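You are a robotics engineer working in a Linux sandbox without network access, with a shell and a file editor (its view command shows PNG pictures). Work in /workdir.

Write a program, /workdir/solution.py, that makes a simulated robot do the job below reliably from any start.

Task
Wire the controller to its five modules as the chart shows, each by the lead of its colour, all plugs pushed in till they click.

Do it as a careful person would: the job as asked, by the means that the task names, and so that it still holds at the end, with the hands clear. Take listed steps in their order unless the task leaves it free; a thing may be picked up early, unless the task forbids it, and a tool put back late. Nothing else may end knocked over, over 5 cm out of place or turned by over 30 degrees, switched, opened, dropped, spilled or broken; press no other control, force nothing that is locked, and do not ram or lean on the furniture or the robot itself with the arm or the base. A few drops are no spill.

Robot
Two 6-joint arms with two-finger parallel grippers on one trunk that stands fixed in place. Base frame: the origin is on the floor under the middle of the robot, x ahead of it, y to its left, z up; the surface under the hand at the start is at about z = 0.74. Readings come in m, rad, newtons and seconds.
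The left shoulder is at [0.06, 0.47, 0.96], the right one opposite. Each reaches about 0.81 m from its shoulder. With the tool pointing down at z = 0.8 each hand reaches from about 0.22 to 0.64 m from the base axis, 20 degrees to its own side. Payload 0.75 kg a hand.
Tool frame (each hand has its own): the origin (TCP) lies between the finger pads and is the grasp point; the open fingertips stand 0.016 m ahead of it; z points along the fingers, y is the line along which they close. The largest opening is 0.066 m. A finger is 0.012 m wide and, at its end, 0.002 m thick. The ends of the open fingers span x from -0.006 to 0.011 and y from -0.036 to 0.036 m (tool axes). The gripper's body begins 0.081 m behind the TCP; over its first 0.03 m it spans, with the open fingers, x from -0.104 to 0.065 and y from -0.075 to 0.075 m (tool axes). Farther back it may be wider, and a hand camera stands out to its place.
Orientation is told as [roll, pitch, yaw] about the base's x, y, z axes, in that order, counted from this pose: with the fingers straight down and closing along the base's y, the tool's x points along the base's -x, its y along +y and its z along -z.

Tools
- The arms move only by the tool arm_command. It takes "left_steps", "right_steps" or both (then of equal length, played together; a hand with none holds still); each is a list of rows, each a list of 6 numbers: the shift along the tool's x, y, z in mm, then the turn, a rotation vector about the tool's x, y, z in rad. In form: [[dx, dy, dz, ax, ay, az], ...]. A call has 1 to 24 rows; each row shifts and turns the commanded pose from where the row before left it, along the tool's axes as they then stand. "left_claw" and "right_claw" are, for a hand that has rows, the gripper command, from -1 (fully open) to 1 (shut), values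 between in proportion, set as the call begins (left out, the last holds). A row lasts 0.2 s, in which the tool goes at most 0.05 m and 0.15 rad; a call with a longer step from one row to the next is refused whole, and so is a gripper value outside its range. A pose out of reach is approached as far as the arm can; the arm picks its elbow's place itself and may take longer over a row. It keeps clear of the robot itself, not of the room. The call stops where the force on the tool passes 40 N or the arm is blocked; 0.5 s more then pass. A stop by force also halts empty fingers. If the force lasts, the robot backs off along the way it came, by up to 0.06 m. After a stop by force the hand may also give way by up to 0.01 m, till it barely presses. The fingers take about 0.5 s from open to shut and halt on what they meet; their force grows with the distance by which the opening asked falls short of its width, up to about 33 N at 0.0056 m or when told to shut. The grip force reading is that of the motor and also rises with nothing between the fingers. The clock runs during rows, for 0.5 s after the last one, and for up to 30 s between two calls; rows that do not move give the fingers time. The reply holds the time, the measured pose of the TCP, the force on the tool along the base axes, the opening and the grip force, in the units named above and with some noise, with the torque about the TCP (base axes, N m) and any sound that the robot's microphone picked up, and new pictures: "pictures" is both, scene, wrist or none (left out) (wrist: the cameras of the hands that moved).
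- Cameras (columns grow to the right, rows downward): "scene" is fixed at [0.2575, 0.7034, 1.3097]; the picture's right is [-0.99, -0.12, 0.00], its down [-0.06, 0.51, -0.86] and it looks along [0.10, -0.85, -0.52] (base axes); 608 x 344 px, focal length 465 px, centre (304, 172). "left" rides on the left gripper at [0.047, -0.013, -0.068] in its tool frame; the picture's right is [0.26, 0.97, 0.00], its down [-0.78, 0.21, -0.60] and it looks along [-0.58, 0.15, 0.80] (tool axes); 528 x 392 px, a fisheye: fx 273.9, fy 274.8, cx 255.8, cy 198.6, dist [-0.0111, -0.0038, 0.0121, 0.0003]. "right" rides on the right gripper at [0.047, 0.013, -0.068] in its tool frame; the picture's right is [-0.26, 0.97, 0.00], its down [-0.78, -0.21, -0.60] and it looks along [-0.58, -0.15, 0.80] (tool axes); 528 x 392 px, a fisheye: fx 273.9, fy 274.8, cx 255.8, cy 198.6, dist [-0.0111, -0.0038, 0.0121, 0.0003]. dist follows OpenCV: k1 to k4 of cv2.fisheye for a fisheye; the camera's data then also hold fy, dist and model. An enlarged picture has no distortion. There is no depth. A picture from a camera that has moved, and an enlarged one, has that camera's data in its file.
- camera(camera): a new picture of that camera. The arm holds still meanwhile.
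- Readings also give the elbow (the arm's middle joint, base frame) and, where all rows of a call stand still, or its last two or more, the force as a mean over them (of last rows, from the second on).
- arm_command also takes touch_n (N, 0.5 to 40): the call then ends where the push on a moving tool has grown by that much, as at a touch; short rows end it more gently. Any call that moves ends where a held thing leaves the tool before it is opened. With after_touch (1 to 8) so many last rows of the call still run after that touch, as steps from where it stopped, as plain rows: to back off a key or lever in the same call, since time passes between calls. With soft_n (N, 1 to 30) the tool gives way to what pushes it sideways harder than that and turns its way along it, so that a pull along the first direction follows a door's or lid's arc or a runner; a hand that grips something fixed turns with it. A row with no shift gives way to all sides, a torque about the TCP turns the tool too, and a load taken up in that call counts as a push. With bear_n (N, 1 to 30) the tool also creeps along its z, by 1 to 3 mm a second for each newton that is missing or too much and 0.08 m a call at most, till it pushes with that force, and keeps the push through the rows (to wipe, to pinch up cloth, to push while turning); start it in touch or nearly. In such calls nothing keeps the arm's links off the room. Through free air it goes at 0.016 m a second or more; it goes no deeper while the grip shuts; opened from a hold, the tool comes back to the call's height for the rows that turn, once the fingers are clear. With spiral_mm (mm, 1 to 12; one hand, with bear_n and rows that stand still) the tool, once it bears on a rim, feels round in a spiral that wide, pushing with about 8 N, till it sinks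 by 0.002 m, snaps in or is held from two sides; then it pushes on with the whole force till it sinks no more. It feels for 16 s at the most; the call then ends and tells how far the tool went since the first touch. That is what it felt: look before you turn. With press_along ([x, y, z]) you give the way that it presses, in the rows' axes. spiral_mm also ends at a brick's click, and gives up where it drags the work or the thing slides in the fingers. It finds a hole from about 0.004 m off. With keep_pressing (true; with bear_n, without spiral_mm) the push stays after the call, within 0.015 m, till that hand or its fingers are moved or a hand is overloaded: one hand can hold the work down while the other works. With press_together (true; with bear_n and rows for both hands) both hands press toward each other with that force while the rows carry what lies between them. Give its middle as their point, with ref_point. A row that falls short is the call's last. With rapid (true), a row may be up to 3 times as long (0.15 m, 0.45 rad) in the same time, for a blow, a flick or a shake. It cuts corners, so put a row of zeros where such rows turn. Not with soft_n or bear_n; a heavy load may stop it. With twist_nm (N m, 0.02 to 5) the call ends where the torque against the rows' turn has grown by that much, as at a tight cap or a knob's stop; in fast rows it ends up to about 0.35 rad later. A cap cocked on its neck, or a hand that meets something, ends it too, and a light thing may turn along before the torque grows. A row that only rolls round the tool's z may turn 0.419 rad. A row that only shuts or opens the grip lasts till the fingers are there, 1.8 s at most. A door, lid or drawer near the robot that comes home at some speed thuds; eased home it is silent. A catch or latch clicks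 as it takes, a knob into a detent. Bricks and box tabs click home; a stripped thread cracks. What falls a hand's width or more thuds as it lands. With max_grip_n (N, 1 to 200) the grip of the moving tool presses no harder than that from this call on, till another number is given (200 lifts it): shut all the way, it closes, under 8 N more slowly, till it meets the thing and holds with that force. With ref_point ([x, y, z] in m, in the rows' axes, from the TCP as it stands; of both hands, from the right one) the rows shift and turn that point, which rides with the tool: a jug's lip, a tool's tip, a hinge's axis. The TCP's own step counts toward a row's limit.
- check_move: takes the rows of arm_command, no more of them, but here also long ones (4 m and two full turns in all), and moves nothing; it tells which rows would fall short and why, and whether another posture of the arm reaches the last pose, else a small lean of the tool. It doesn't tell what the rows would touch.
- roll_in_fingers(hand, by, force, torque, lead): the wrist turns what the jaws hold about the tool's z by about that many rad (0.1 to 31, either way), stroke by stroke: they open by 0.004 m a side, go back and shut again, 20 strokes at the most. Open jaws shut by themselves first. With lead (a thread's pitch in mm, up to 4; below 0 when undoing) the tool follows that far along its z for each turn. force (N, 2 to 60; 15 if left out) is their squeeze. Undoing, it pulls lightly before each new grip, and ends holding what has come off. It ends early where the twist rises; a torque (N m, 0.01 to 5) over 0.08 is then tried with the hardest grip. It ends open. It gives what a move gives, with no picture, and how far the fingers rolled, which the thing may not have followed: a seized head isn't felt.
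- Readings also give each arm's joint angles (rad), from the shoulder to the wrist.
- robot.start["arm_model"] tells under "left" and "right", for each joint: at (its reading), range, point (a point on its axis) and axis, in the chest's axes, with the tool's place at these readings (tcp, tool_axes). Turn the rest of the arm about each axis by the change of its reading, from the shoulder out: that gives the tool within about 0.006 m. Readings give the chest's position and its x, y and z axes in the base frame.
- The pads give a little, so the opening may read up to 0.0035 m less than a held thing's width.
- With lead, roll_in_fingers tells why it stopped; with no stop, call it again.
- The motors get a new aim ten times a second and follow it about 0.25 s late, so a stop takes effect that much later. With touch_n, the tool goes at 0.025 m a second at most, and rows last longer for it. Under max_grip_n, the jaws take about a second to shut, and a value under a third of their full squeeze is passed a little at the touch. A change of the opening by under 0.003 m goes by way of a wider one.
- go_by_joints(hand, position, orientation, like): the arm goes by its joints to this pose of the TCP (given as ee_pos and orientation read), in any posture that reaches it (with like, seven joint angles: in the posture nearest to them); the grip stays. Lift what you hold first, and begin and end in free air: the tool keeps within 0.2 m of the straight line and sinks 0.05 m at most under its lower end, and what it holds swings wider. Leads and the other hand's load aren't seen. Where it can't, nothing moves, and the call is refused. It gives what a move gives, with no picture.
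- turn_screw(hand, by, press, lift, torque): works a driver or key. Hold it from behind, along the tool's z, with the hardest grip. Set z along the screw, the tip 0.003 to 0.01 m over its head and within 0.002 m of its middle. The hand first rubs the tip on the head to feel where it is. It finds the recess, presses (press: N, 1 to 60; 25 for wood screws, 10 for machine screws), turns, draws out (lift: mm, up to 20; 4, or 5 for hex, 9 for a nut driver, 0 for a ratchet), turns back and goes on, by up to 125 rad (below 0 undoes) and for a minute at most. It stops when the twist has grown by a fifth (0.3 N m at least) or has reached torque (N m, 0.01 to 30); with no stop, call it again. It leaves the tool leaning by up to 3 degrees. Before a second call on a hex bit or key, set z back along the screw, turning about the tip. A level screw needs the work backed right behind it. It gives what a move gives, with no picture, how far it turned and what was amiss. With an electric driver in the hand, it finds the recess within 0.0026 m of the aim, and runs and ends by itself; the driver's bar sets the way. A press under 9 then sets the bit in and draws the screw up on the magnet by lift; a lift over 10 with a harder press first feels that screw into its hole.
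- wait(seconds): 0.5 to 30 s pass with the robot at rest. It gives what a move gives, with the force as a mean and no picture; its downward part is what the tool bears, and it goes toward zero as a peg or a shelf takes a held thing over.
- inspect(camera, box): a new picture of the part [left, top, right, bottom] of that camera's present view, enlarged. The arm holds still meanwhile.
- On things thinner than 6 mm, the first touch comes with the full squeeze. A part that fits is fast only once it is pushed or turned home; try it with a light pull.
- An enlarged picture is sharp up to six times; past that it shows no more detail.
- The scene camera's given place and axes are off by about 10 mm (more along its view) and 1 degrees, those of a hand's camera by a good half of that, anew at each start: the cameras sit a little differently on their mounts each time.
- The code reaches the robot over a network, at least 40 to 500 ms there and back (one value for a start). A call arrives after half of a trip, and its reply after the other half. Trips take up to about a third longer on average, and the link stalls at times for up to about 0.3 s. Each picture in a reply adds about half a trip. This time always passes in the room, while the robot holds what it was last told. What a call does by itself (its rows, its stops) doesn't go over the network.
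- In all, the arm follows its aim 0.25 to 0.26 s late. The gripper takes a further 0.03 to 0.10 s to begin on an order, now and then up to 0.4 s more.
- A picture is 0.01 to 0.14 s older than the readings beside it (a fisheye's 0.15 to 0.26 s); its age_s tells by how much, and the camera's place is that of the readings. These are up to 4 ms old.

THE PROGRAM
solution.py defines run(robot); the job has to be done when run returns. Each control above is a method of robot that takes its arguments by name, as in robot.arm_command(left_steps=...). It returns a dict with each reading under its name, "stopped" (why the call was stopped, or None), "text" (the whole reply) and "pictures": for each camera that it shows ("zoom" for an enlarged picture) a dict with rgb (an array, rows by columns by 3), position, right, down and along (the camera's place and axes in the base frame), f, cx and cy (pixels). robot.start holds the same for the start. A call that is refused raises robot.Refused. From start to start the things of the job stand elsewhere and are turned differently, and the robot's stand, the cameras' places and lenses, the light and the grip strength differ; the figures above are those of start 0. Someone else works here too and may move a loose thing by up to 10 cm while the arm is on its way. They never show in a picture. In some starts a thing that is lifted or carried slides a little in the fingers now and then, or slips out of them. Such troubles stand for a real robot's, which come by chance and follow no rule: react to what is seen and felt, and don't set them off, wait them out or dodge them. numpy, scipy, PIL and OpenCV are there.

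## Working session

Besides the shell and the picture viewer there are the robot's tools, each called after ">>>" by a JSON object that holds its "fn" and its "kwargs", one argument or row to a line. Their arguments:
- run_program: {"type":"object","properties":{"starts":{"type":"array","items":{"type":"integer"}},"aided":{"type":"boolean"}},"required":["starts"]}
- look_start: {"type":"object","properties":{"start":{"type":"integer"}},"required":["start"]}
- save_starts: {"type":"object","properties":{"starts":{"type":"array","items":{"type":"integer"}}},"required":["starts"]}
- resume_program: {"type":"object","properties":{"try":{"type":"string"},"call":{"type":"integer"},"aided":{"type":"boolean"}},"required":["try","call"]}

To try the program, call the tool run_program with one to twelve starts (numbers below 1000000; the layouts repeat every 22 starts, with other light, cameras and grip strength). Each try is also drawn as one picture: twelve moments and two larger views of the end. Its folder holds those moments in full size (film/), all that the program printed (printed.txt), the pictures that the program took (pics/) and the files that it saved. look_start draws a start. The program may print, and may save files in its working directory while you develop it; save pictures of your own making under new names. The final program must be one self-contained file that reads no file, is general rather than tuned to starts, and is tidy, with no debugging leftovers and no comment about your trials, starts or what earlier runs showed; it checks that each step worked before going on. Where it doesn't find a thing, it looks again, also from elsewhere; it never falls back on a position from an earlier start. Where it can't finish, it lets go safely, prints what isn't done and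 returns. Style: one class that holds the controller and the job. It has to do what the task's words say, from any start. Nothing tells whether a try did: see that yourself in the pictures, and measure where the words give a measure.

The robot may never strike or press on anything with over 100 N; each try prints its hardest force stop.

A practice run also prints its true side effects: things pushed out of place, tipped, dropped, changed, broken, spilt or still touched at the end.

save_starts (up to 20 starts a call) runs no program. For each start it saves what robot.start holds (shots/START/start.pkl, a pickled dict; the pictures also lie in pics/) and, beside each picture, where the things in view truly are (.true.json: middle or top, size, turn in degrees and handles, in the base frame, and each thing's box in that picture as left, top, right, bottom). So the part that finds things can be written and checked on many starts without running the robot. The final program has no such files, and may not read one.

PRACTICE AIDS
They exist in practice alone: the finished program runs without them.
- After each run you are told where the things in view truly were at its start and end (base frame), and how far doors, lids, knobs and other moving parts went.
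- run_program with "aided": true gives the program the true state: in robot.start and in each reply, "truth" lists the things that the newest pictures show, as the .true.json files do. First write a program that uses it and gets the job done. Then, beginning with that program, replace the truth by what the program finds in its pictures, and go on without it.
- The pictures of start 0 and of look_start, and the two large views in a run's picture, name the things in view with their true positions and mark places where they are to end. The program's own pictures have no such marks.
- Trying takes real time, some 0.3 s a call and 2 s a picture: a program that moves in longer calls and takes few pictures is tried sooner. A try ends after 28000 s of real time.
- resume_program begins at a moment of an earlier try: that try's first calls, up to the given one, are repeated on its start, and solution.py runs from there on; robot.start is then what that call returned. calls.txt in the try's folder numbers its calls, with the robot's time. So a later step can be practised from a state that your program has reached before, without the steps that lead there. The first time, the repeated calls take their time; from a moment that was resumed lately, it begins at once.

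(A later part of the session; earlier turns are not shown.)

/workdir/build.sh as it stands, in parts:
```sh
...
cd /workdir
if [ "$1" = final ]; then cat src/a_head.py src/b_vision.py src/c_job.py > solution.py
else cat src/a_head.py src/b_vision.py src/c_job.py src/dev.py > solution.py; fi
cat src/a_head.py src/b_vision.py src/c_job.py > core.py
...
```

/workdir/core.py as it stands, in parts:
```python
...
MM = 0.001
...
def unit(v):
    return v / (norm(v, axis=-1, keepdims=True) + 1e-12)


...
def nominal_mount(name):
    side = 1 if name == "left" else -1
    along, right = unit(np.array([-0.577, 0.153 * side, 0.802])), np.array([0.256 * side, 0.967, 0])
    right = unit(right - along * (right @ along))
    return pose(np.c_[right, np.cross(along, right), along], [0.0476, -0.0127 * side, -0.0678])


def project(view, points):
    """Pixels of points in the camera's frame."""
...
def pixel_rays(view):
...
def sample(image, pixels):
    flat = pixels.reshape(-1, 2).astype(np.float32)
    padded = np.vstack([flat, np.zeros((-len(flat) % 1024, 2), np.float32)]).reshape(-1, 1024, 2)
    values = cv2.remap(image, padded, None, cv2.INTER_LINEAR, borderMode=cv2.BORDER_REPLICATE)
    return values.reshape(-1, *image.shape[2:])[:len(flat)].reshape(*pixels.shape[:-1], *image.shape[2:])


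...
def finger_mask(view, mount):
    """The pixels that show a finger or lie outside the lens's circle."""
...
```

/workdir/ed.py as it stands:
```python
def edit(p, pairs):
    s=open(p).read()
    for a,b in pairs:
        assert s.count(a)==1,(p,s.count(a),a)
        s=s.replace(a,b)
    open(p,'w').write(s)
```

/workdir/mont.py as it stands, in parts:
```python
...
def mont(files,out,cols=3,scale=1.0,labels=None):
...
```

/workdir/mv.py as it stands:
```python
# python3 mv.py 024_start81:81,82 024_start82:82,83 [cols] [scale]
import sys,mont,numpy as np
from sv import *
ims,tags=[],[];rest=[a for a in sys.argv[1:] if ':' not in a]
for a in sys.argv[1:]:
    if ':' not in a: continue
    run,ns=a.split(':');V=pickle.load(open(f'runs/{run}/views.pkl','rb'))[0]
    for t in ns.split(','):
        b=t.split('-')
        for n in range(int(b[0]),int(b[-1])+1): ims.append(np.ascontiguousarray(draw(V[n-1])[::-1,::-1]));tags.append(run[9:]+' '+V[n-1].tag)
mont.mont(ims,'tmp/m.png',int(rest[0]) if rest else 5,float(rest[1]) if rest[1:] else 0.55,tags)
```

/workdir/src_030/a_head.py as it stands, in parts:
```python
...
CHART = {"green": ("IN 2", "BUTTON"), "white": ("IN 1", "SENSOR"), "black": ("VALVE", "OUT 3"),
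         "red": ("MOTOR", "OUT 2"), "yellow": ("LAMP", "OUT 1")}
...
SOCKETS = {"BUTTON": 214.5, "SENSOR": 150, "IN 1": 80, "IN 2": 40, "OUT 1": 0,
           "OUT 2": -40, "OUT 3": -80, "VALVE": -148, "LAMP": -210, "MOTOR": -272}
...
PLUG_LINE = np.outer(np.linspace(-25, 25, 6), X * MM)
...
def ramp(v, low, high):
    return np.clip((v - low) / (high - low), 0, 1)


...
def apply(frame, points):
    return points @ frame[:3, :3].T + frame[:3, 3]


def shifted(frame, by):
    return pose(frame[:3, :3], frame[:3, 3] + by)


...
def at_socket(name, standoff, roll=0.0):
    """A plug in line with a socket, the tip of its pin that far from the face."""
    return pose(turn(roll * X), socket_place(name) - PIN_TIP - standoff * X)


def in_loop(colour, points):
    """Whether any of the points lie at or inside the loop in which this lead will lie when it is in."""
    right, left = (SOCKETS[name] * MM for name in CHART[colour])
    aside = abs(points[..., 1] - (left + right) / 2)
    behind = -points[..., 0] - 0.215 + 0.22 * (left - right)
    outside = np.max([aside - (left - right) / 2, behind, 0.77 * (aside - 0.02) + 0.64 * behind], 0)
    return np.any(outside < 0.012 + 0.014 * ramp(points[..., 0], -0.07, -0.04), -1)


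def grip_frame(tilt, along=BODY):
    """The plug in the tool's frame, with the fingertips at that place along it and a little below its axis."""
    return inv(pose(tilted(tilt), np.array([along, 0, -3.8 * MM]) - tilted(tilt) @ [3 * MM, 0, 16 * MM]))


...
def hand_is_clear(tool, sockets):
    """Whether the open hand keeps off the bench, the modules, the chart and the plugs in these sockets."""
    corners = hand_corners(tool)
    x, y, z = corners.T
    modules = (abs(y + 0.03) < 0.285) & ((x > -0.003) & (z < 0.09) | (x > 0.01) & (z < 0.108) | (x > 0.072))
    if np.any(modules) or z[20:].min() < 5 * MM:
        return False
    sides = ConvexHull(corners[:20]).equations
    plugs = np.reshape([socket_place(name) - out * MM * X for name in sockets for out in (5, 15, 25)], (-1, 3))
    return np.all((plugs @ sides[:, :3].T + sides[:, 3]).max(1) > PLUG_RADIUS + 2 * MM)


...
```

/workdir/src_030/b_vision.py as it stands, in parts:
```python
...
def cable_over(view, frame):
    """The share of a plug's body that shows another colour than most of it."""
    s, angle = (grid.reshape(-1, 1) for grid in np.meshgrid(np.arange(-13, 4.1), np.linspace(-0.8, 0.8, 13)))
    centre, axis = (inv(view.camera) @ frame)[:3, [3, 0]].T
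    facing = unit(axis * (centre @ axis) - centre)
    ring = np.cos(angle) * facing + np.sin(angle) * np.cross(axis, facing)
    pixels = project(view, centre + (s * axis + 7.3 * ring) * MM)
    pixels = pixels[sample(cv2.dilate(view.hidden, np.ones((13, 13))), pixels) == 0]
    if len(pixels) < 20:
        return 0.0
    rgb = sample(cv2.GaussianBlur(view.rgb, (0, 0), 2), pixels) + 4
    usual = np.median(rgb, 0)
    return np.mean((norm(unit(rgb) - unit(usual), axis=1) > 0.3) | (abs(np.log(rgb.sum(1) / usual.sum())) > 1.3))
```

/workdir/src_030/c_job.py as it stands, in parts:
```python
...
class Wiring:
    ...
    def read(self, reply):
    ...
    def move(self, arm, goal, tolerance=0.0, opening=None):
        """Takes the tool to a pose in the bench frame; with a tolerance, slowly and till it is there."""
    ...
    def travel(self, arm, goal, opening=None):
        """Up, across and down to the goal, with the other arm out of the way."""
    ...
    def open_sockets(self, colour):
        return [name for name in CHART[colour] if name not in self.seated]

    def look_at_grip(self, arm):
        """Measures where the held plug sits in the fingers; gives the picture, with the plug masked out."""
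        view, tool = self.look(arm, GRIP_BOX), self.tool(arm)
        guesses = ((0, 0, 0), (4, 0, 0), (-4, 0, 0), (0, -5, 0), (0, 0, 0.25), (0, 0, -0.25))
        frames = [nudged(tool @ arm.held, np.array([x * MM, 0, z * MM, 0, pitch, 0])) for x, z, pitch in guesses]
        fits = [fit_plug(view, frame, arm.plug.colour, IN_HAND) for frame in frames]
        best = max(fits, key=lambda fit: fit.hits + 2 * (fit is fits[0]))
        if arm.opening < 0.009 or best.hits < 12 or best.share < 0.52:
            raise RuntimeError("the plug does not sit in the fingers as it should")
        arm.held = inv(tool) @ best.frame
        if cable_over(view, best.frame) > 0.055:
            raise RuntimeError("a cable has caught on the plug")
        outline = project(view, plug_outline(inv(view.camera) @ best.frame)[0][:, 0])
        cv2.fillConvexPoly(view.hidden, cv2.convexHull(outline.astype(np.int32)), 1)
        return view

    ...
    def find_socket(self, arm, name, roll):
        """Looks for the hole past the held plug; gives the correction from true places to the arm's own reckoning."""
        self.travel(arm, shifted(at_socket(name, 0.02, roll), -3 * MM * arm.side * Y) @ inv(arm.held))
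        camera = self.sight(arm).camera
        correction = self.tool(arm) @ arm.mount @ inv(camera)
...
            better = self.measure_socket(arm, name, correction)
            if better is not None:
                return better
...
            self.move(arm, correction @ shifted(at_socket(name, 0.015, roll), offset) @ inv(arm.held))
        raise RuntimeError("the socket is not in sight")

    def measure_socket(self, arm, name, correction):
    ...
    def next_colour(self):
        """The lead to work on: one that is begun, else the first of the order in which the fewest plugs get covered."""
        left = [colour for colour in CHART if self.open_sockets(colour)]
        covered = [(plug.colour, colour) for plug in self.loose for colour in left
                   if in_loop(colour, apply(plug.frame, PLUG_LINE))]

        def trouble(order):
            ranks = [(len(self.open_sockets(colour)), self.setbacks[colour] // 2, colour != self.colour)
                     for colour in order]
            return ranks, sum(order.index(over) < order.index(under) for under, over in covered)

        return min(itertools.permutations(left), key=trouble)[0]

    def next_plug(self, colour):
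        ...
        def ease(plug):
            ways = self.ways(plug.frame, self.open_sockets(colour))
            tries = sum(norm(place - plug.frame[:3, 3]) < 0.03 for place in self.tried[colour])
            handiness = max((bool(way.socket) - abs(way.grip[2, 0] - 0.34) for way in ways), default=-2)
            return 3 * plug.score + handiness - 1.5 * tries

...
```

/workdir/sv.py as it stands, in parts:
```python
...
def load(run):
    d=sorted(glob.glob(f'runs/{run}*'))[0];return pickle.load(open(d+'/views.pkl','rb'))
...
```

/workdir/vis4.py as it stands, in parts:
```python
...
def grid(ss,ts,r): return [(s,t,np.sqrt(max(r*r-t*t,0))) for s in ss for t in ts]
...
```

```bash
cd /workdir && grep -E "INSERT|line|SETBACK|HANDLE|HEARD|held" runs/030_start127/log.txt | sed -n 25,110p | cut -c1-150; python3 - <<'EOF'
import pickle,glob,numpy as np
from core import *
np.set_printoptions(precision=1,suppress=True,linewidth=190)
M=[]
for f in sorted(glob.glob('runs/030_*/views.pkl')+glob.glob('runs/028_*/views.pkl')+glob.glob('runs/024_*/views.pkl')):
    V,A=pickle.load(open(f,'rb'))
    M.append([(a.mount[:3,3]-nominal_mount(a.name)[:3,3])*1000*[1,a.side,1] for a in A])
    if abs(np.array(M[-1])[:,1]).max()>7: print(f,M[-1])
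print(np.mean(M,0),np.std(M,0))
EOF
```

```text
[204 410s v53]    line tip [-3.7  0.3  0.9] corr [-0.  -0.4 -1.8] NOHOLE held [-1.4 -0.3 13.7] 20 28
[208 418s v53] HEARD snap
[221 442s v57] HANDLE black (-83,-252,8 yaw 8) 2 s 0
[231 461s v60]    held [-1.6  0.2 12.6] tilt 19.3 [27, 27, 27, 28, 14, 16]
[241 488s v60]   INSERT VALVE 0
[245 493s v62]    line tip [-23.4   1.2  -3.9] corr [-0.4 -0.  -1.4] NOHOLE held [-1.4  0.3 12.4] 19 24
[247 496s v63]    line tip [-16.    5.7  -5.1] corr [-0.4 -0.6 -1.9] hole 9 35 held [-1.4  0.3 12.4] 19 24
[249 499s v64]    line tip [-3.4  0.4 -0.5] corr [-0.4 -0.5 -1.9] NOHOLE held [-1.4  0.3 12.3] 19 23
[254 509s v64] HEARD snap
[267 532s v68] HANDLE black (-151,-68,8 yaw 100) 1 s 0
[279 556s v71]    held [-0.8  0.3 13.5] tilt 20.5 [29, 29, 29, 29, 15, 11]
[279 556s v71]   INSERT OUT3 0
[283 562s v73]    line tip [-22.3   2.3  -0.2] corr [-0.5 -0.1 -0.6] NOHOLE held [-0.3  0.4 13.1] 21 24
[285 565s v74]    line tip [-15.9   7.1  -4.8] corr [-0.6 -0.1 -0.8] hole 12 53 held [-0.2  0.4 12.9] 21 25
[288 570s v75]    line tip [-4.  -0.2 -0.7] corr [-0.6 -0.  -0.8] NOHOLE held [-0.2  0.4 13. ] 21 25
[293 581s v75] HEARD snap
[306 602s v79] HANDLE red (-105,-32,7 yaw 0) 2 s 0
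[318 625s v82]    held [-1.4  0.3 15.3] tilt 19.7 [29, 29, 29, 29, 14, 15]
[328 651s v82]   INSERT MOTOR 0
[332 656s v84] SETBACK the plug has swivelled in the fingers
[348 690s v88] HANDLE red (-132,-47,7 yaw 49) 2 s 1
[360 713s v91]    held [-1.9  0.2 13.8] tilt 19.8 [27, 27, 26, 27, 12, 14]
[370 740s v91]   INSERT MOTOR 0
[374 745s v93]    line tip [-18.5   2.7   0. ] corr [0. 0. 0.] NOHOLE held [-1.5  0.3 13.7] 20 23
[376 748s v94]    line tip [-15.    4.7  -5.9] corr [0. 0. 0.] NOHOLE held [-1.4  0.4 13.5] 20 22
[378 750s v95]    line tip [-14.4  -5.2  -6.8] corr [0. 0. 0.] NOHOLE held [-1.4  0.4 13.5] 20 22
[380 752s v96]    line tip [-15.2   3.1   4.1] corr [0. 0. 0.] NOHOLE held [-1.5  0.4 13.6] 20 22
[381 755s v96] SETBACK the socket is not in sight
[397 790s v100] HANDLE yellow (-105,236,7 yaw 30) 2 s 0
[407 813s v103]    held [-1.1 -0.2 13.1] tilt 19.8 [27, 27, 26, 27, 13, 19]
[417 839s v103]   INSERT OUT1 -12
[421 844s v105]    line tip [-20.9  -1.7  -2.5] corr [-0.1 -0.5 -0.2] hole 12 47 held [-1.  -0.3 13.1] 20 30
[423 848s v106]    line tip [-3.9 -0.5 -0.2] corr [ 0.  -0.7  0. ] hole 12 47 held [-1.  -0.3 13.1] 19 30
[428 860s v106] HEARD snap
[441 888s v110] HANDLE yellow (-131,-9,7 yaw 4) 1 s 0
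[452 911s v113]    held [-2.6  0.3 14.3] tilt 19.5 [27, 27, 27, 26, 10, 15]
[452 911s v113]   INSERT LAMP 0
[456 917s v115]    line tip [-19.2   2.5   1.3] corr [0. 0. 0.] NOHOLE held [-2.4  0.4 14.1] 20 22
[458 920s v116]    line tip [-15.4   6.3  -6.5] corr [ 0.3 -0.2 -1.8] hole 9 29 held [-2.3  0.4 14. ] 20 23
[463 927s v117]    line tip [-3.7  0.   0.9] corr [ 0.3 -0.2 -1.8] NOHOLE held [-2.3  0.4 14. ] 19 23
[467 935s v117] HEARD snap
[480 964s v121] HANDLE red (-124,-102,7 yaw -16) 2 s 2
[490 995s v122] HEARD thud
[498 1015s v126] HANDLE red (-77,-249,11 yaw -67 p-17) 2 s 3
[513 1047s v130]    held [-2.7  0.3 16. ] tilt 26.9 [25, 25, 19, 25, 13, 10]
[523 1074s v130]   INSERT MOTOR 0
[527 1080s v132]    line tip [-18.7   4.3  -1.6] corr [ 0.8 -0.4 -2.2] hole 6 27 held [-2.6  0.2 16. ] 27 21
[530 1085s v133]    line tip [-4.  -0.4 -0.5] corr [ 0.8 -0.4 -2.2] NOHOLE held [-2.5  0.3 15.9] 27 24
[535 1094s v133] HEARD snap
[548 1115s v137] HANDLE red (-131,-1,7 yaw 39) 1 s 0
[561 1138s v140]    held [-2.   0.2 14.1] tilt 19.9 [25, 26, 25, 25, 10, 10]
[561 1138s v140]   INSERT OUT2 12
[565 1143s v142]    line tip [-21.4   2.6   0. ] corr [0. 0. 0.] NOHOLE held [-1.8  0.3 13.9] 20 21
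[567 1146s v143]    line tip [-17.6   7.2  -5.3] corr [0. 0. 0.] NOHOLE held [-1.7  0.4 13.7] 20 25
[569 1148s v144]    line tip [-15.1  -5.7  -7.8] corr [0. 0. 0.] NOHOLE held [-1.7  0.4 13.6] 20 26
[571 1150s v145]    line tip [-15.6   3.3   4.3] corr [-1.2  0.1 -0.7] hole 7 52 held [-1.7  0.4 13.6] 20 22
[573 1153s v146]    line tip [-4.5 -0.1 -0. ] corr [-1.2  0.1 -0.7] NOHOLE held [-1.6  0.4 13.6] 20 22
[579 1168s v146] HEARD snap
runs/030_start110/views.pkl [array([ 4.9, -7.1, -4.9]), array([-2.9, -1.3, -1.5])]
runs/030_start121/views.pkl [array([-3.8,  9.4, 10.4]), array([-2.5,  7. , -4.7])]
runs/030_start124/views.pkl [array([ 5. ,  3.4, -3.8]), array([ 0.1, -7.4,  1.7])]
runs/030_start127/views.pkl [array([-3.4,  0.2,  3.1]), array([ 2.9, -7.6, -2.7])]
[[-0.1  0.1 -0.5]
 [ 0.4  0.1 -0.6]] [[4.8 3.4 6.8]
 [4.5 3.8 5.1]]
```

```bash
cd /workdir && python3 mv.py 030_start130:82,83 030_start129:146-148,153,158,163 030_start115:121,122,127,128 030_start115:150,156,185 5 0.6
```

```text
(no output)
```

View /workdir/tmp/m.png

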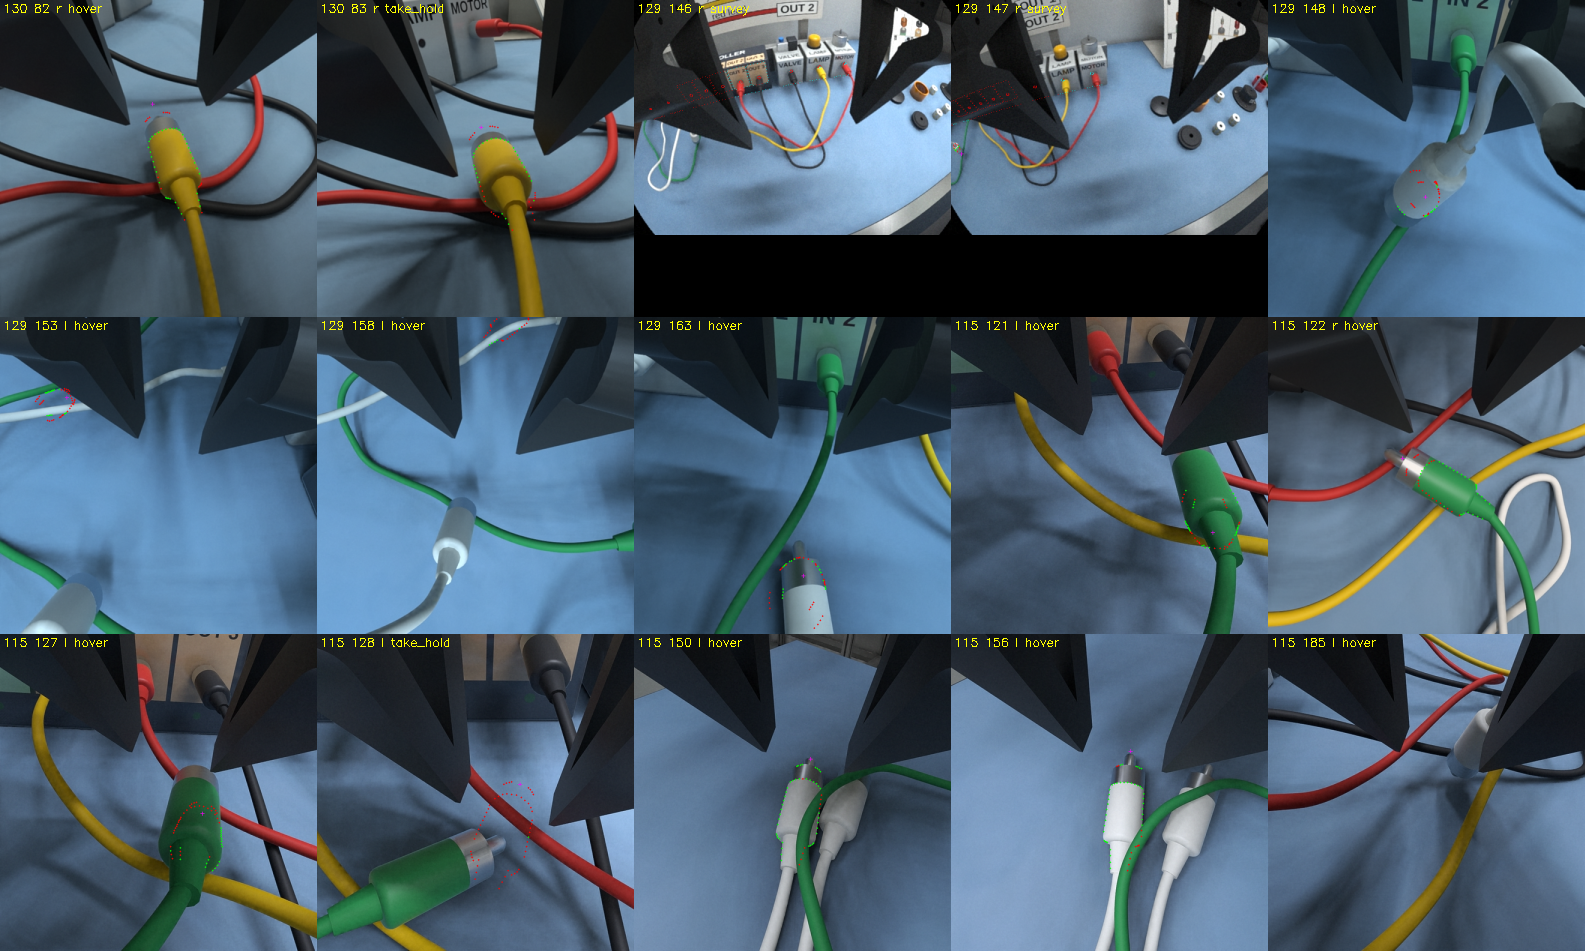

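```bash
cd /workdir && grep -B9 -A2 "HEARD pop, pop" runs/030_start129/log.txt runs/030_start115/log.txt | cut -d/ -f3 | cut -c1-250; grep -h "HEARD pop" runs/02[48]*/log.txt | wc -l; python3 mv.py 030_start129:82,86-88,99 030_start115:88,92-94,103 5 0.6
```

```text
log.txt-[339 662s v85]    learn left False 42 0.7 [0.1 0.2 0.2] [ 0.1  0.2 -0.1]
log.txt-[339 662s v85] SURVEY g(-111,51,7 yaw 19)1.03 g(-124,103,7 yaw 18)0.97 y(-34,137,7 yaw -3)0.93 y(-35,84,7 yaw -1)0.92
log.txt-[339 662s v85] HANDLE yellow (-35,84,7 yaw -1) 2 s 0
log.txt-[342 667s v86]   pick left 28 (-40,85,8 yaw -6)
log.txt-[342 667s v86]    approach (-40,85,8 yaw -6) 13 49
log.txt-[346 674s v87]    approach (-41,85,8 yaw -6) 0 43
log.txt-[348 678s v87]    closed 0.0134
log.txt-[351 682s v88]    held [-1.2 -0.3 14.6] tilt 28.3 [24, 24, 24, 25, 13, 14]
log.txt-[351 682s v88]   LIFT (-130,-20,8 yaw 0)
log.txt:[353 688s v88] HEARD pop, pop
log.txt-[361 708s v88]   INSERT OUT1 -24
log.txt-[364 713s v89]    sight 108 0.72 [-0.6 -0.6 -1.9]
--
log.txt-[359 577s v91]    learn left False 63 0.72 [ 2.2 12.  -1.4] [-1.3  0.  -1.6]
log.txt-[359 577s v91] SURVEY g(-46,88,7 yaw -22)1.02 g(-65,38,7 yaw -21)1.02
log.txt-[359 577s v91] HANDLE green (-46,88,7 yaw -22) 2 s 0
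log.txt-[362 581s v92]   pick left 20 (-45,88,7 yaw -22)
log.txt-[362 581s v92]    approach (-45,88,7 yaw -22) 13 52
log.txt-[364 586s v93]    approach (-45,89,7 yaw -22) 0 53
log.txt-[367 591s v93]    closed 0.0133
log.txt-[370 594s v94]    held [-1.6 -0.1 14.3] tilt 20.2 [23, 24, 24, 24, 11, 9]
log.txt-[370 594s v94]   LIFT (-130,40,8 yaw 0)
log.txt:[372 599s v94] HEARD pop, pop
log.txt-[380 617s v94]   INSERT BUTTON 0
log.txt-[383 621s v95]    learn left False 43 1.0 [ 0.3  0.  -0.6] [-0.2 -0.6 -0.2]
21
```

View /workdir/tmp/m.png

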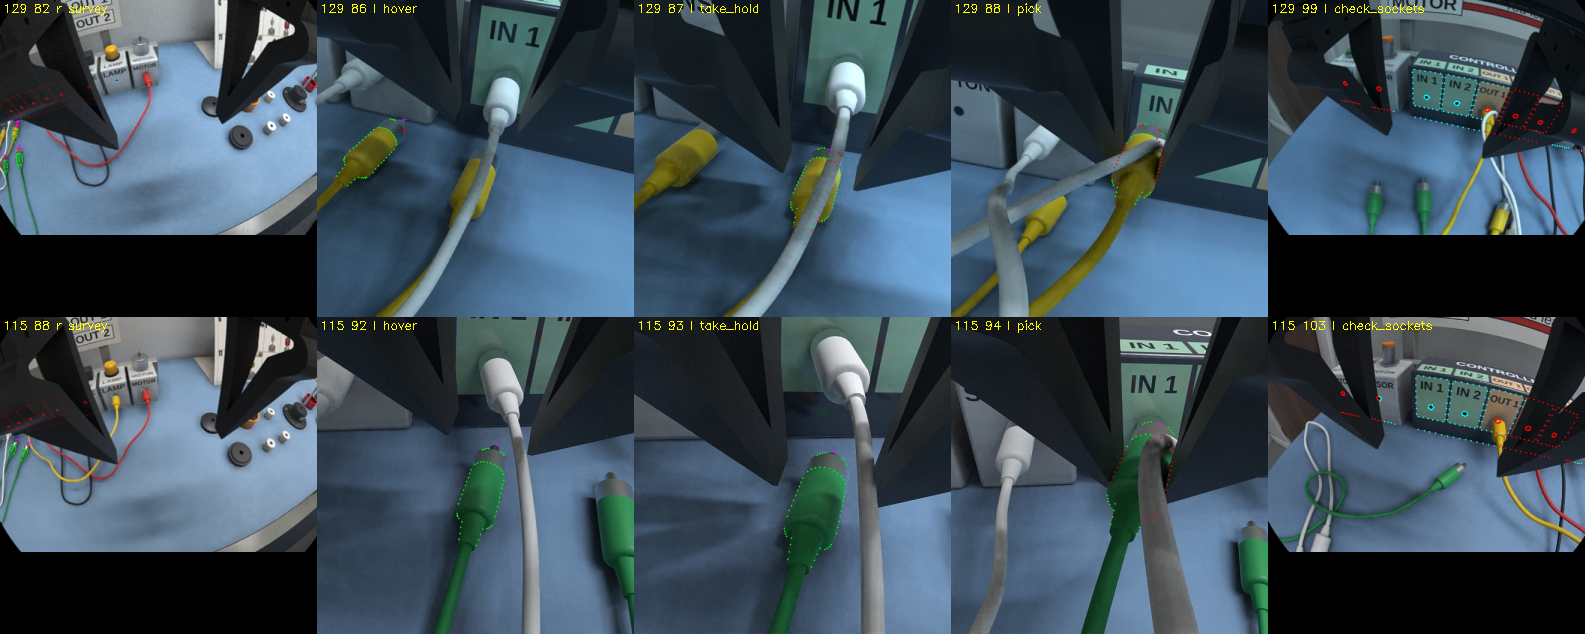

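```bash
cd /workdir && cat > t56.py <<'EOF'
import pickle,numpy as np,glob,mont
from core import *
np.set_printoptions(precision=2,suppress=True,linewidth=190)
def prep(v):
    v=Record(**v.__dict__);v.rgb=v.rgb.astype(np.float32);v.rays=pixel_rays(v);v.hidden=finger_mask(v,v.mount);return v
def vals(view, frame):
    s, angle = (grid.reshape(-1, 1) for grid in np.meshgrid(np.arange(-13, 4.1), np.linspace(-0.8, 0.8, 13)))
    centre, axis = (inv(view.camera) @ frame)[:3, [3, 0]].T
    facing = unit(axis * (centre @ axis) - centre)
    ring = np.cos(angle) * facing + np.sin(angle) * np.cross(axis, facing)
    pixels = project(view, centre + (s * axis + 7.3 * ring) * MM)
    pixels = pixels[sample(cv2.dilate(view.hidden, np.ones((13, 13))), pixels) == 0]
    return sample(cv2.GaussianBlur(view.rgb, (0, 0), 2), pixels) + 4
if __name__=='__main__':
  D=[]
  for f in sorted(glob.glob('runs/030_*/views.pkl')+glob.glob('runs/028_*/views.pkl')+glob.glob('runs/024_*/views.pkl')):
    V,A=pickle.load(open(f,'rb'))
    for i,v in enumerate(V):
        if v.tag.split()[-1] in('measure_socket','pick','look_at_grip') and len(v.notes)>=6 and all(x[0]=='plug' for x in v.notes[:6]):
            N=v.notes[:6];k=int(np.argmax(np.array([x[2] for x in N])+[2,0,0,0,0,-99]))
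            if N[k][2]<12: continue
            w=prep(v);w.camera=N[k][4]
            D.append(Record(run=f[5:8]+'_'+f[14:-10],tag=v.tag,colour=N[k][5],rgb=vals(w,N[k][1]),im=v.rgb[::2,::2].astype(np.uint8),hits=N[k][2],balance=v.balance))
  pickle.dump(D,open('tmp/held.pkl','wb'));print(len(D))
EOF
OMP_NUM_THREADS=1 python3 t56.py; cat > t57.py <<'EOF'
from t56 import *
D=[d for d in pickle.load(open('tmp/held.pkl','rb')) if len(d.rgb)>=20]
for d in D:
    u=np.median(d.rgb,0);d.c=norm(unit(d.rgb)-unit(u),axis=1);d.l=abs(np.log(d.rgb.sum(1)/u.sum()))
    d.old=np.mean((d.c>0.3)|(d.l>1.3));d.new=np.mean(d.c>0.17)
D.sort(key=lambda d:-d.new)
S=[d for d in D if d.old<=0.055][:40]
mont.mont([np.ascontiguousarray(d.im[::-1,::-1,::-1]) for d in S],'tmp/m.png',8,0.75,[f'{d.run} {d.tag[:6]} {d.old:.2f} {d.new:.2f}' for d in S])
print(sum(d.old>0.055 for d in D),[(d.run,d.tag[:5],round(d.old,2),round(d.new,2)) for d in D if (d.run,d.tag[:2]) in(('030_115','94'),('030_129','88'))])
EOF
python3 t57.py
```

```text
1391
12 [('030_129', '88 l ', np.float64(0.02), np.float64(0.79)), ('030_115', '94 l ', np.float64(0.02), np.float64(0.33))]
```

View /workdir/tmp/m.png

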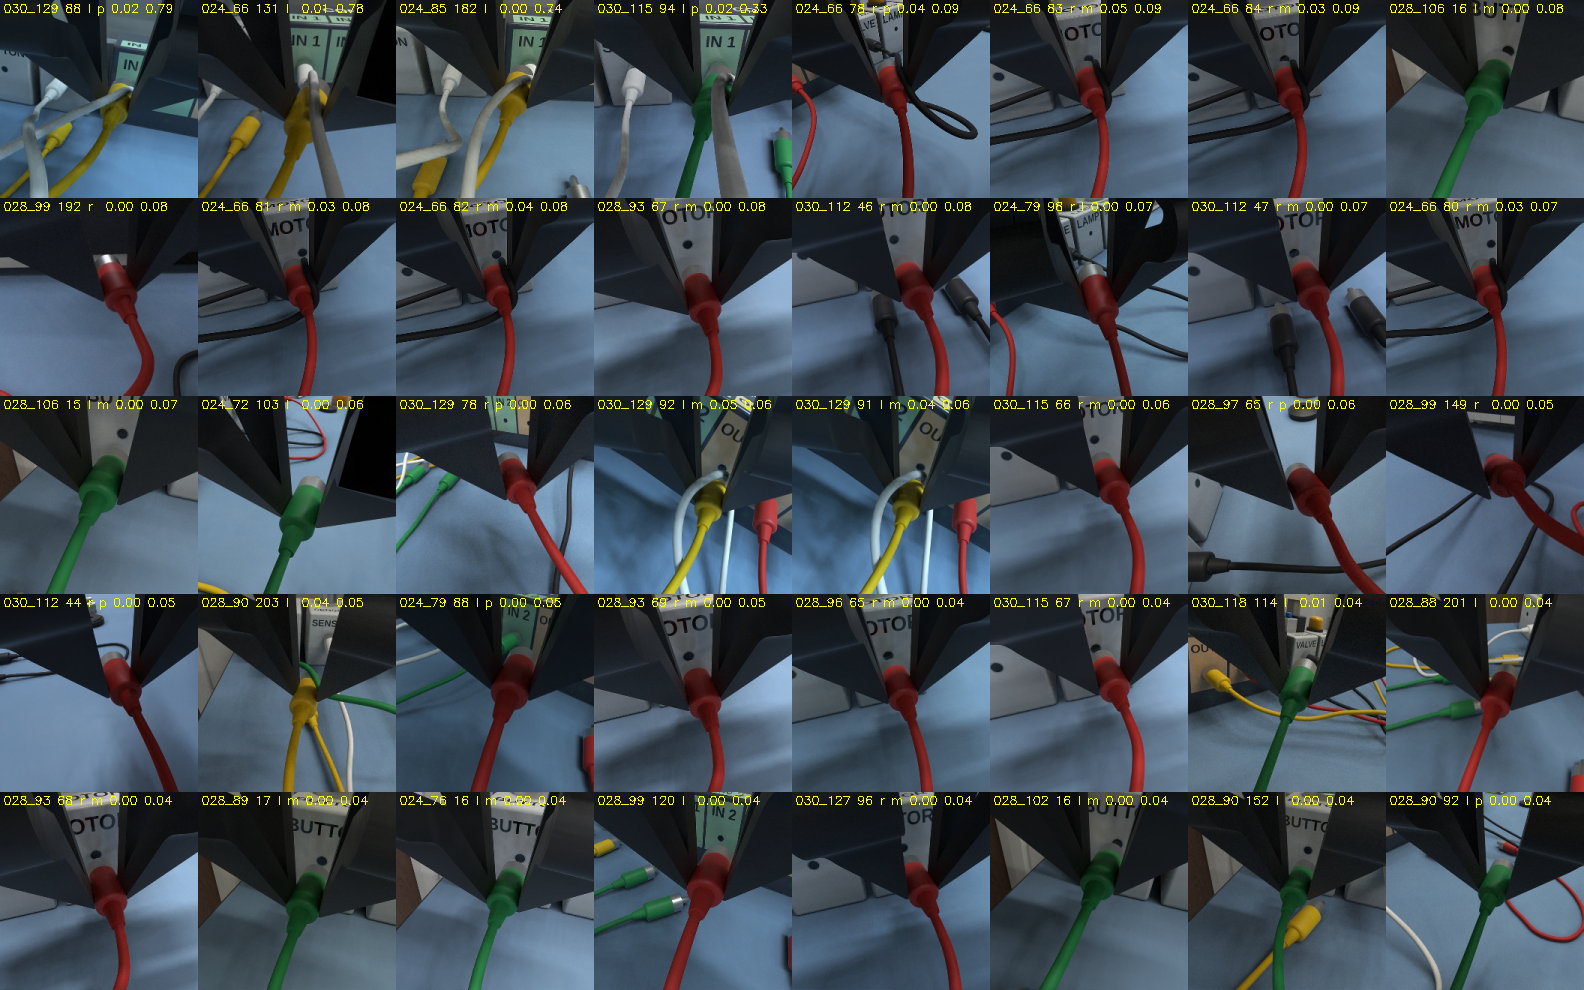

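```bash
cd /workdir && python3 - <<'EOF'
from ed import edit
s=open('src/a_head.py').read()
i=s.index('def in_loop(');j=s.index('def grip_frame')
s=s[:i]+'''def cover(colour, frame):
    """How much this lead, once it is in, is in the way of a loose plug: it may lie round it or arch over it."""
    right, left = (SOCKETS[name] * MM for name in CHART[colour])
    x, y, _ = apply(frame, PLUG_LINE).T
    aside, behind = abs(y - (left + right) / 2), -x - 0.215 + 0.22 * (left - right)
    beyond = aside - (left - right) / 2
    outside = np.max([beyond, behind, 0.77 * (aside - 0.02) + 0.64 * behind], 0)
    below_arch = np.mean(ramp(abs(beyond), 0.03, 0.01) * ramp(x, -0.14, -0.08))
    return np.any(outside < 0.012 + 0.014 * ramp(x, -0.07, -0.04)) + 2 * below_arch


'''+s[j:]
open('src/a_head.py','w').write(s)
edit('src/b_vision.py',[
('"""The share of a plug\'s body that shows another colour than most of it."""','"""Whether a part of a plug\'s body shows another colour than most of it."""'),
('        return 0.0\n    rgb','        return False\n    rgb'),
('''    return np.mean((norm(unit(rgb) - unit(usual), axis=1) > 0.3) | (abs(np.log(rgb.sum(1) / usual.sum())) > 1.3))''',
'''    hue, light = norm(unit(rgb) - unit(usual), axis=1), abs(np.log(rgb.sum(1) / usual.sum()))
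    return np.mean((hue > 0.3) | (light > 1.3)) > 0.055 or np.mean(hue > 0.17) > 0.18'''),
])
edit('src/c_job.py',[
('if cable_over(view, best.frame) > 0.055:','if cable_over(view, best.frame):'),
(', (0, 0, 0.25), (0, 0, -0.25))',', (0, 0, 0.25))'),
('''        covered = [(plug.colour, colour) for plug in self.loose for colour in left
                   if in_loop(colour, apply(plug.frame, PLUG_LINE))]
''','''        covers = [(colour, plug.colour, cover(colour, plug.frame)) for colour in left for plug in self.loose]
'''),
('''sum(order.index(over) < order.index(under) for under, over in covered)''','''sum(harm for over, under, harm in covers if order.index(over) < order.index(under))'''),
('''            return 3 * plug.score + handiness - 1.5 * tries''','''            covered = sum(cover(other, plug.frame) for other in CHART if not self.open_sockets(other))
            return 3 * plug.score + handiness - 1.5 * tries - 0.6 * covered'''),
('''        for aside, up in ((-6, -5), (4, -5), (-3, 6), (-3, 0)):
            better = self.measure_socket(arm, name, correction)
            if better is not None:
                return better
            offset = np.array([0, aside * arm.side, up]) * MM
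            self.move(arm, correction @ shifted(at_socket(name, 0.015, roll), offset) @ inv(arm.held))
''','''        for aside, up in ((-3, 0), (-7, -4), (-11, -1), (4, -5), (-3, 6), (-14, 3)):
            offset = np.array([0, aside * arm.side, up]) * MM
            self.move(arm, correction @ shifted(at_socket(name, 0.017, roll), offset) @ inv(arm.held))
            better = self.measure_socket(arm, name, correction)
            if better is not None:
                return better
'''),
('''self.travel(arm, shifted(at_socket(name, 0.02, roll), -3 * MM * arm.side * Y) @ inv(arm.held))''','''self.travel(arm, at_socket(name, 0.022, roll) @ inv(arm.held))'''),
])
edit('src/dev.py',[("v.notes[:6]","v.notes[:5]")])
EOF
sh build.sh && OMP_NUM_THREADS=1 timeout 550 python3 t29.py
```

```text
0 0.04 |br^(-170,-80) VALV OUT3r12 |yl^(-180,-70) OUT1r12 LAMP |gl^(-130,70) BUTT IN2 |wr^(-180,-60) w>(-130,-150) |wl^(-130,80) SENS IN1 |rl^(-130,-70) OUT2r12 MOTO 4s
1 0.14 |gl^(-130,60) BUTT IN2 |wl^(-130,80) SENS IN1 |br^(-130,-110) VALVr24 OUT3r12 |rl^(-130,-170) OUT2 MOTO |yl^(-130,-170) y>(-130,-80) |yr^(-130,-110) LAMP OUT1 4s
2 0.09 |rl^(-230,-110) OUT2r12 MOTO |yl^(-180,-60) OUT1 LAMP |gl^(-130,40) BUTT IN2 |wl^(-130,80) SENS IN1 |br^(-130,-80) VALVr12 OUT3r12 3s
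3 -0.01 |wr^(-230,40) w>(-120,-100) |wl^(-180,80) SENS IN1 |br^(-130,-100) VALV OUT3 |rr^(-130,-40) MOTO OUT2r12 |yl^(-130,-20) OUT1r24 LAMP |gl^(-130,40) BUTT IN2r12 4s
4 0.04 |wr^(-200,-10) w>(-130,-120) |wl^(-210,80) SENS IN1 |br^(-180,-90) VALV OUT3r12 |rl^(-130,-70) OUT2r24 MOTO |yl^(-130,-70) OUT1r12 LAMP |gl^(-130,40) BUTT IN2 4s
5 0.09 |wl^(-160,80) SENS IN1 |br^(-150,-80) VALVr12 OUT3r24 |rl^(-130,-120) OUT2r12 MOTO |yl^(-130,-120) OUT1 LAMP |gl^(-130,40) BUTT IN2 3s
6 0.09 |bl^(-240,-130) OUT3r24 VALVr12 |rl^(-240,-120) OUT2r12 MOTO |yl^(-220,-40) OUT1 LAMP |gl^(-130,40) BUTT IN2 |wl^(-130,80) SENS IN1 3s
7 0.04 |gl^(-130,40) BUTT IN2 |wr^(-180,-10) w>(-130,-130) |wl^(-130,80) SENS IN1 |rl^(-130,-70) OUT2r24 MOTO |br^(-130,-80) VALV OUT3r12 |yl^(-130,-70) OUT1r12 LAMP 4s
8 -0.01 |wr^(-160,-10) w>(-130,-100) |wl^(-180,-10) SENS IN1 |br^(-140,-80) VALV OUT3 |rr^(-130,-40) MOTO OUT2r12 |yl^(-130,-20) OUT1r24 LAMP |gl^(-130,40) BUTT IN2r12 3s
9 0.09 |gl^(-130,60) BUTT IN2 |wl^(-130,80) SENS IN1 |br^(-150,-80) VALVr12 OUT3r24 |rl^(-130,-120) OUT2r12 MOTO |yl^(-130,-120) OUT1 LAMP 3s
10 -0.01 |gl^(-130,40) BUTT IN2r12 |wr^(-130,40) w>(-150,-50) |wl^(-160,80) SENS IN1 |rr^(-130,-40) MOTO OUT2r12 |br^(-130,-80) VALV OUT3 |yl^(-130,-20) OUT1r12 LAMP 4s
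11 0.04 |wr^(-180,-10) w>(-130,-110) |wl^(-180,80) SENS IN1 |br^(-160,-80) VALV OUT3 |rl^(-130,-70) OUT2r12 MOTO |yl^(-130,-70) OUT1 LAMP |gl^(-130,40) BUTT IN2 3s
12 -0.01 |wr^(-160,0) w>(-130,-110,-15) |wl^(-180,-20) SENS IN1 |br^(-150,-80) VALV OUT3 |rr^(-130,-40) MOTO OUT2r12 |yl^(-130,-20) OUT1r24 LAMP |gl^(-130,40) BUTT IN2r12 3s
13 0.04 |wr^(-170,-10) w>(-130,-120) |wl^(-160,-60) SENS IN1 |br^(-160,-80) VALV OUT3r12 |rl^(-130,-70) OUT2r24 MOTO |yl^(-130,-70) OUT1r12 LAMP |gl^(-130,40) BUTT IN2 4s
14 0.09 |gl^(-150,40) BUTT IN2 |wl^(-130,80) SENS IN1 |br^(-130,-80) VALVr12 OUT3r24 |rl^(-130,-120) OUT2r12 MOTO |yl^(-130,-120) OUT1/16 LAMP 3s
15 0.09 |wl^(-130,-100) SENS/28 IN1 |br^(-190,-80) VALVr12 OUT3r24 |rl^(-130,-120) OUT2r12 MOTO |yl^(-130,-120) OUT1 LAMP |gl^(-130,40) BUTT IN2 3s
16 0.14 |gl^(-130,40) BUTT IN2 |wl^(-130,80) SENS IN1 |br^(-170,-130) VALVr24 OUT3r12 |rl^(-130,-170) OUT2 MOTO |yl^(-130,-170) OUT1 LAMP 3s
17 -0.01 |wr^(-210,30) w>(-130,-90) |wl^(-220,80) SENS IN1 |br^(-130,-90) VALV OUT3 |rr^(-130,-40) MOTO OUT2r12 |yl^(-130,-20) OUT1r24 LAMP |gl^(-130,40) BUTT IN2r12 4s
18 0.09 |gl^(-130,50) BUTT IN2 |wl^(-130,80) SENS IN1 |rl^(-130,-120) OUT2r12 MOTO |br^(-130,-80) VALVr12 OUT3r12 |yl^(-130,-120) OUT1/16 LAMP 3s
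19 -0.01 |yl^(-200,-20) OUT1r24 LAMP |gl^(-130,60) BUTT IN2r12 |wr^(-190,40) w>(-140,-100,-15) |wl^(-130,80) SENS IN1 |br^(-130,-100) VALV OUT3 |rr^(-130,-40) MOTO OUT2r12 4s
20 0.14 |wl^(-220,80) SENS IN1 |rl^(-130,-170) OUT2 MOTO |br^(-130,-110) VALVr24 OUT3r12 |yl^(-130,-170) OUT1/16 LAMP |gl^(-130,40) BUTT IN2 3s
21 0.09 |gl^(-130,70) BUTT IN2 |wl^(-130,80) SENS IN1 |br^(-130,-90) VALVr12 OUT3r24 |rl^(-130,-120) OUT2r12 MOTO |yl^(-130,-120) OUT1 LAMP 3s
```

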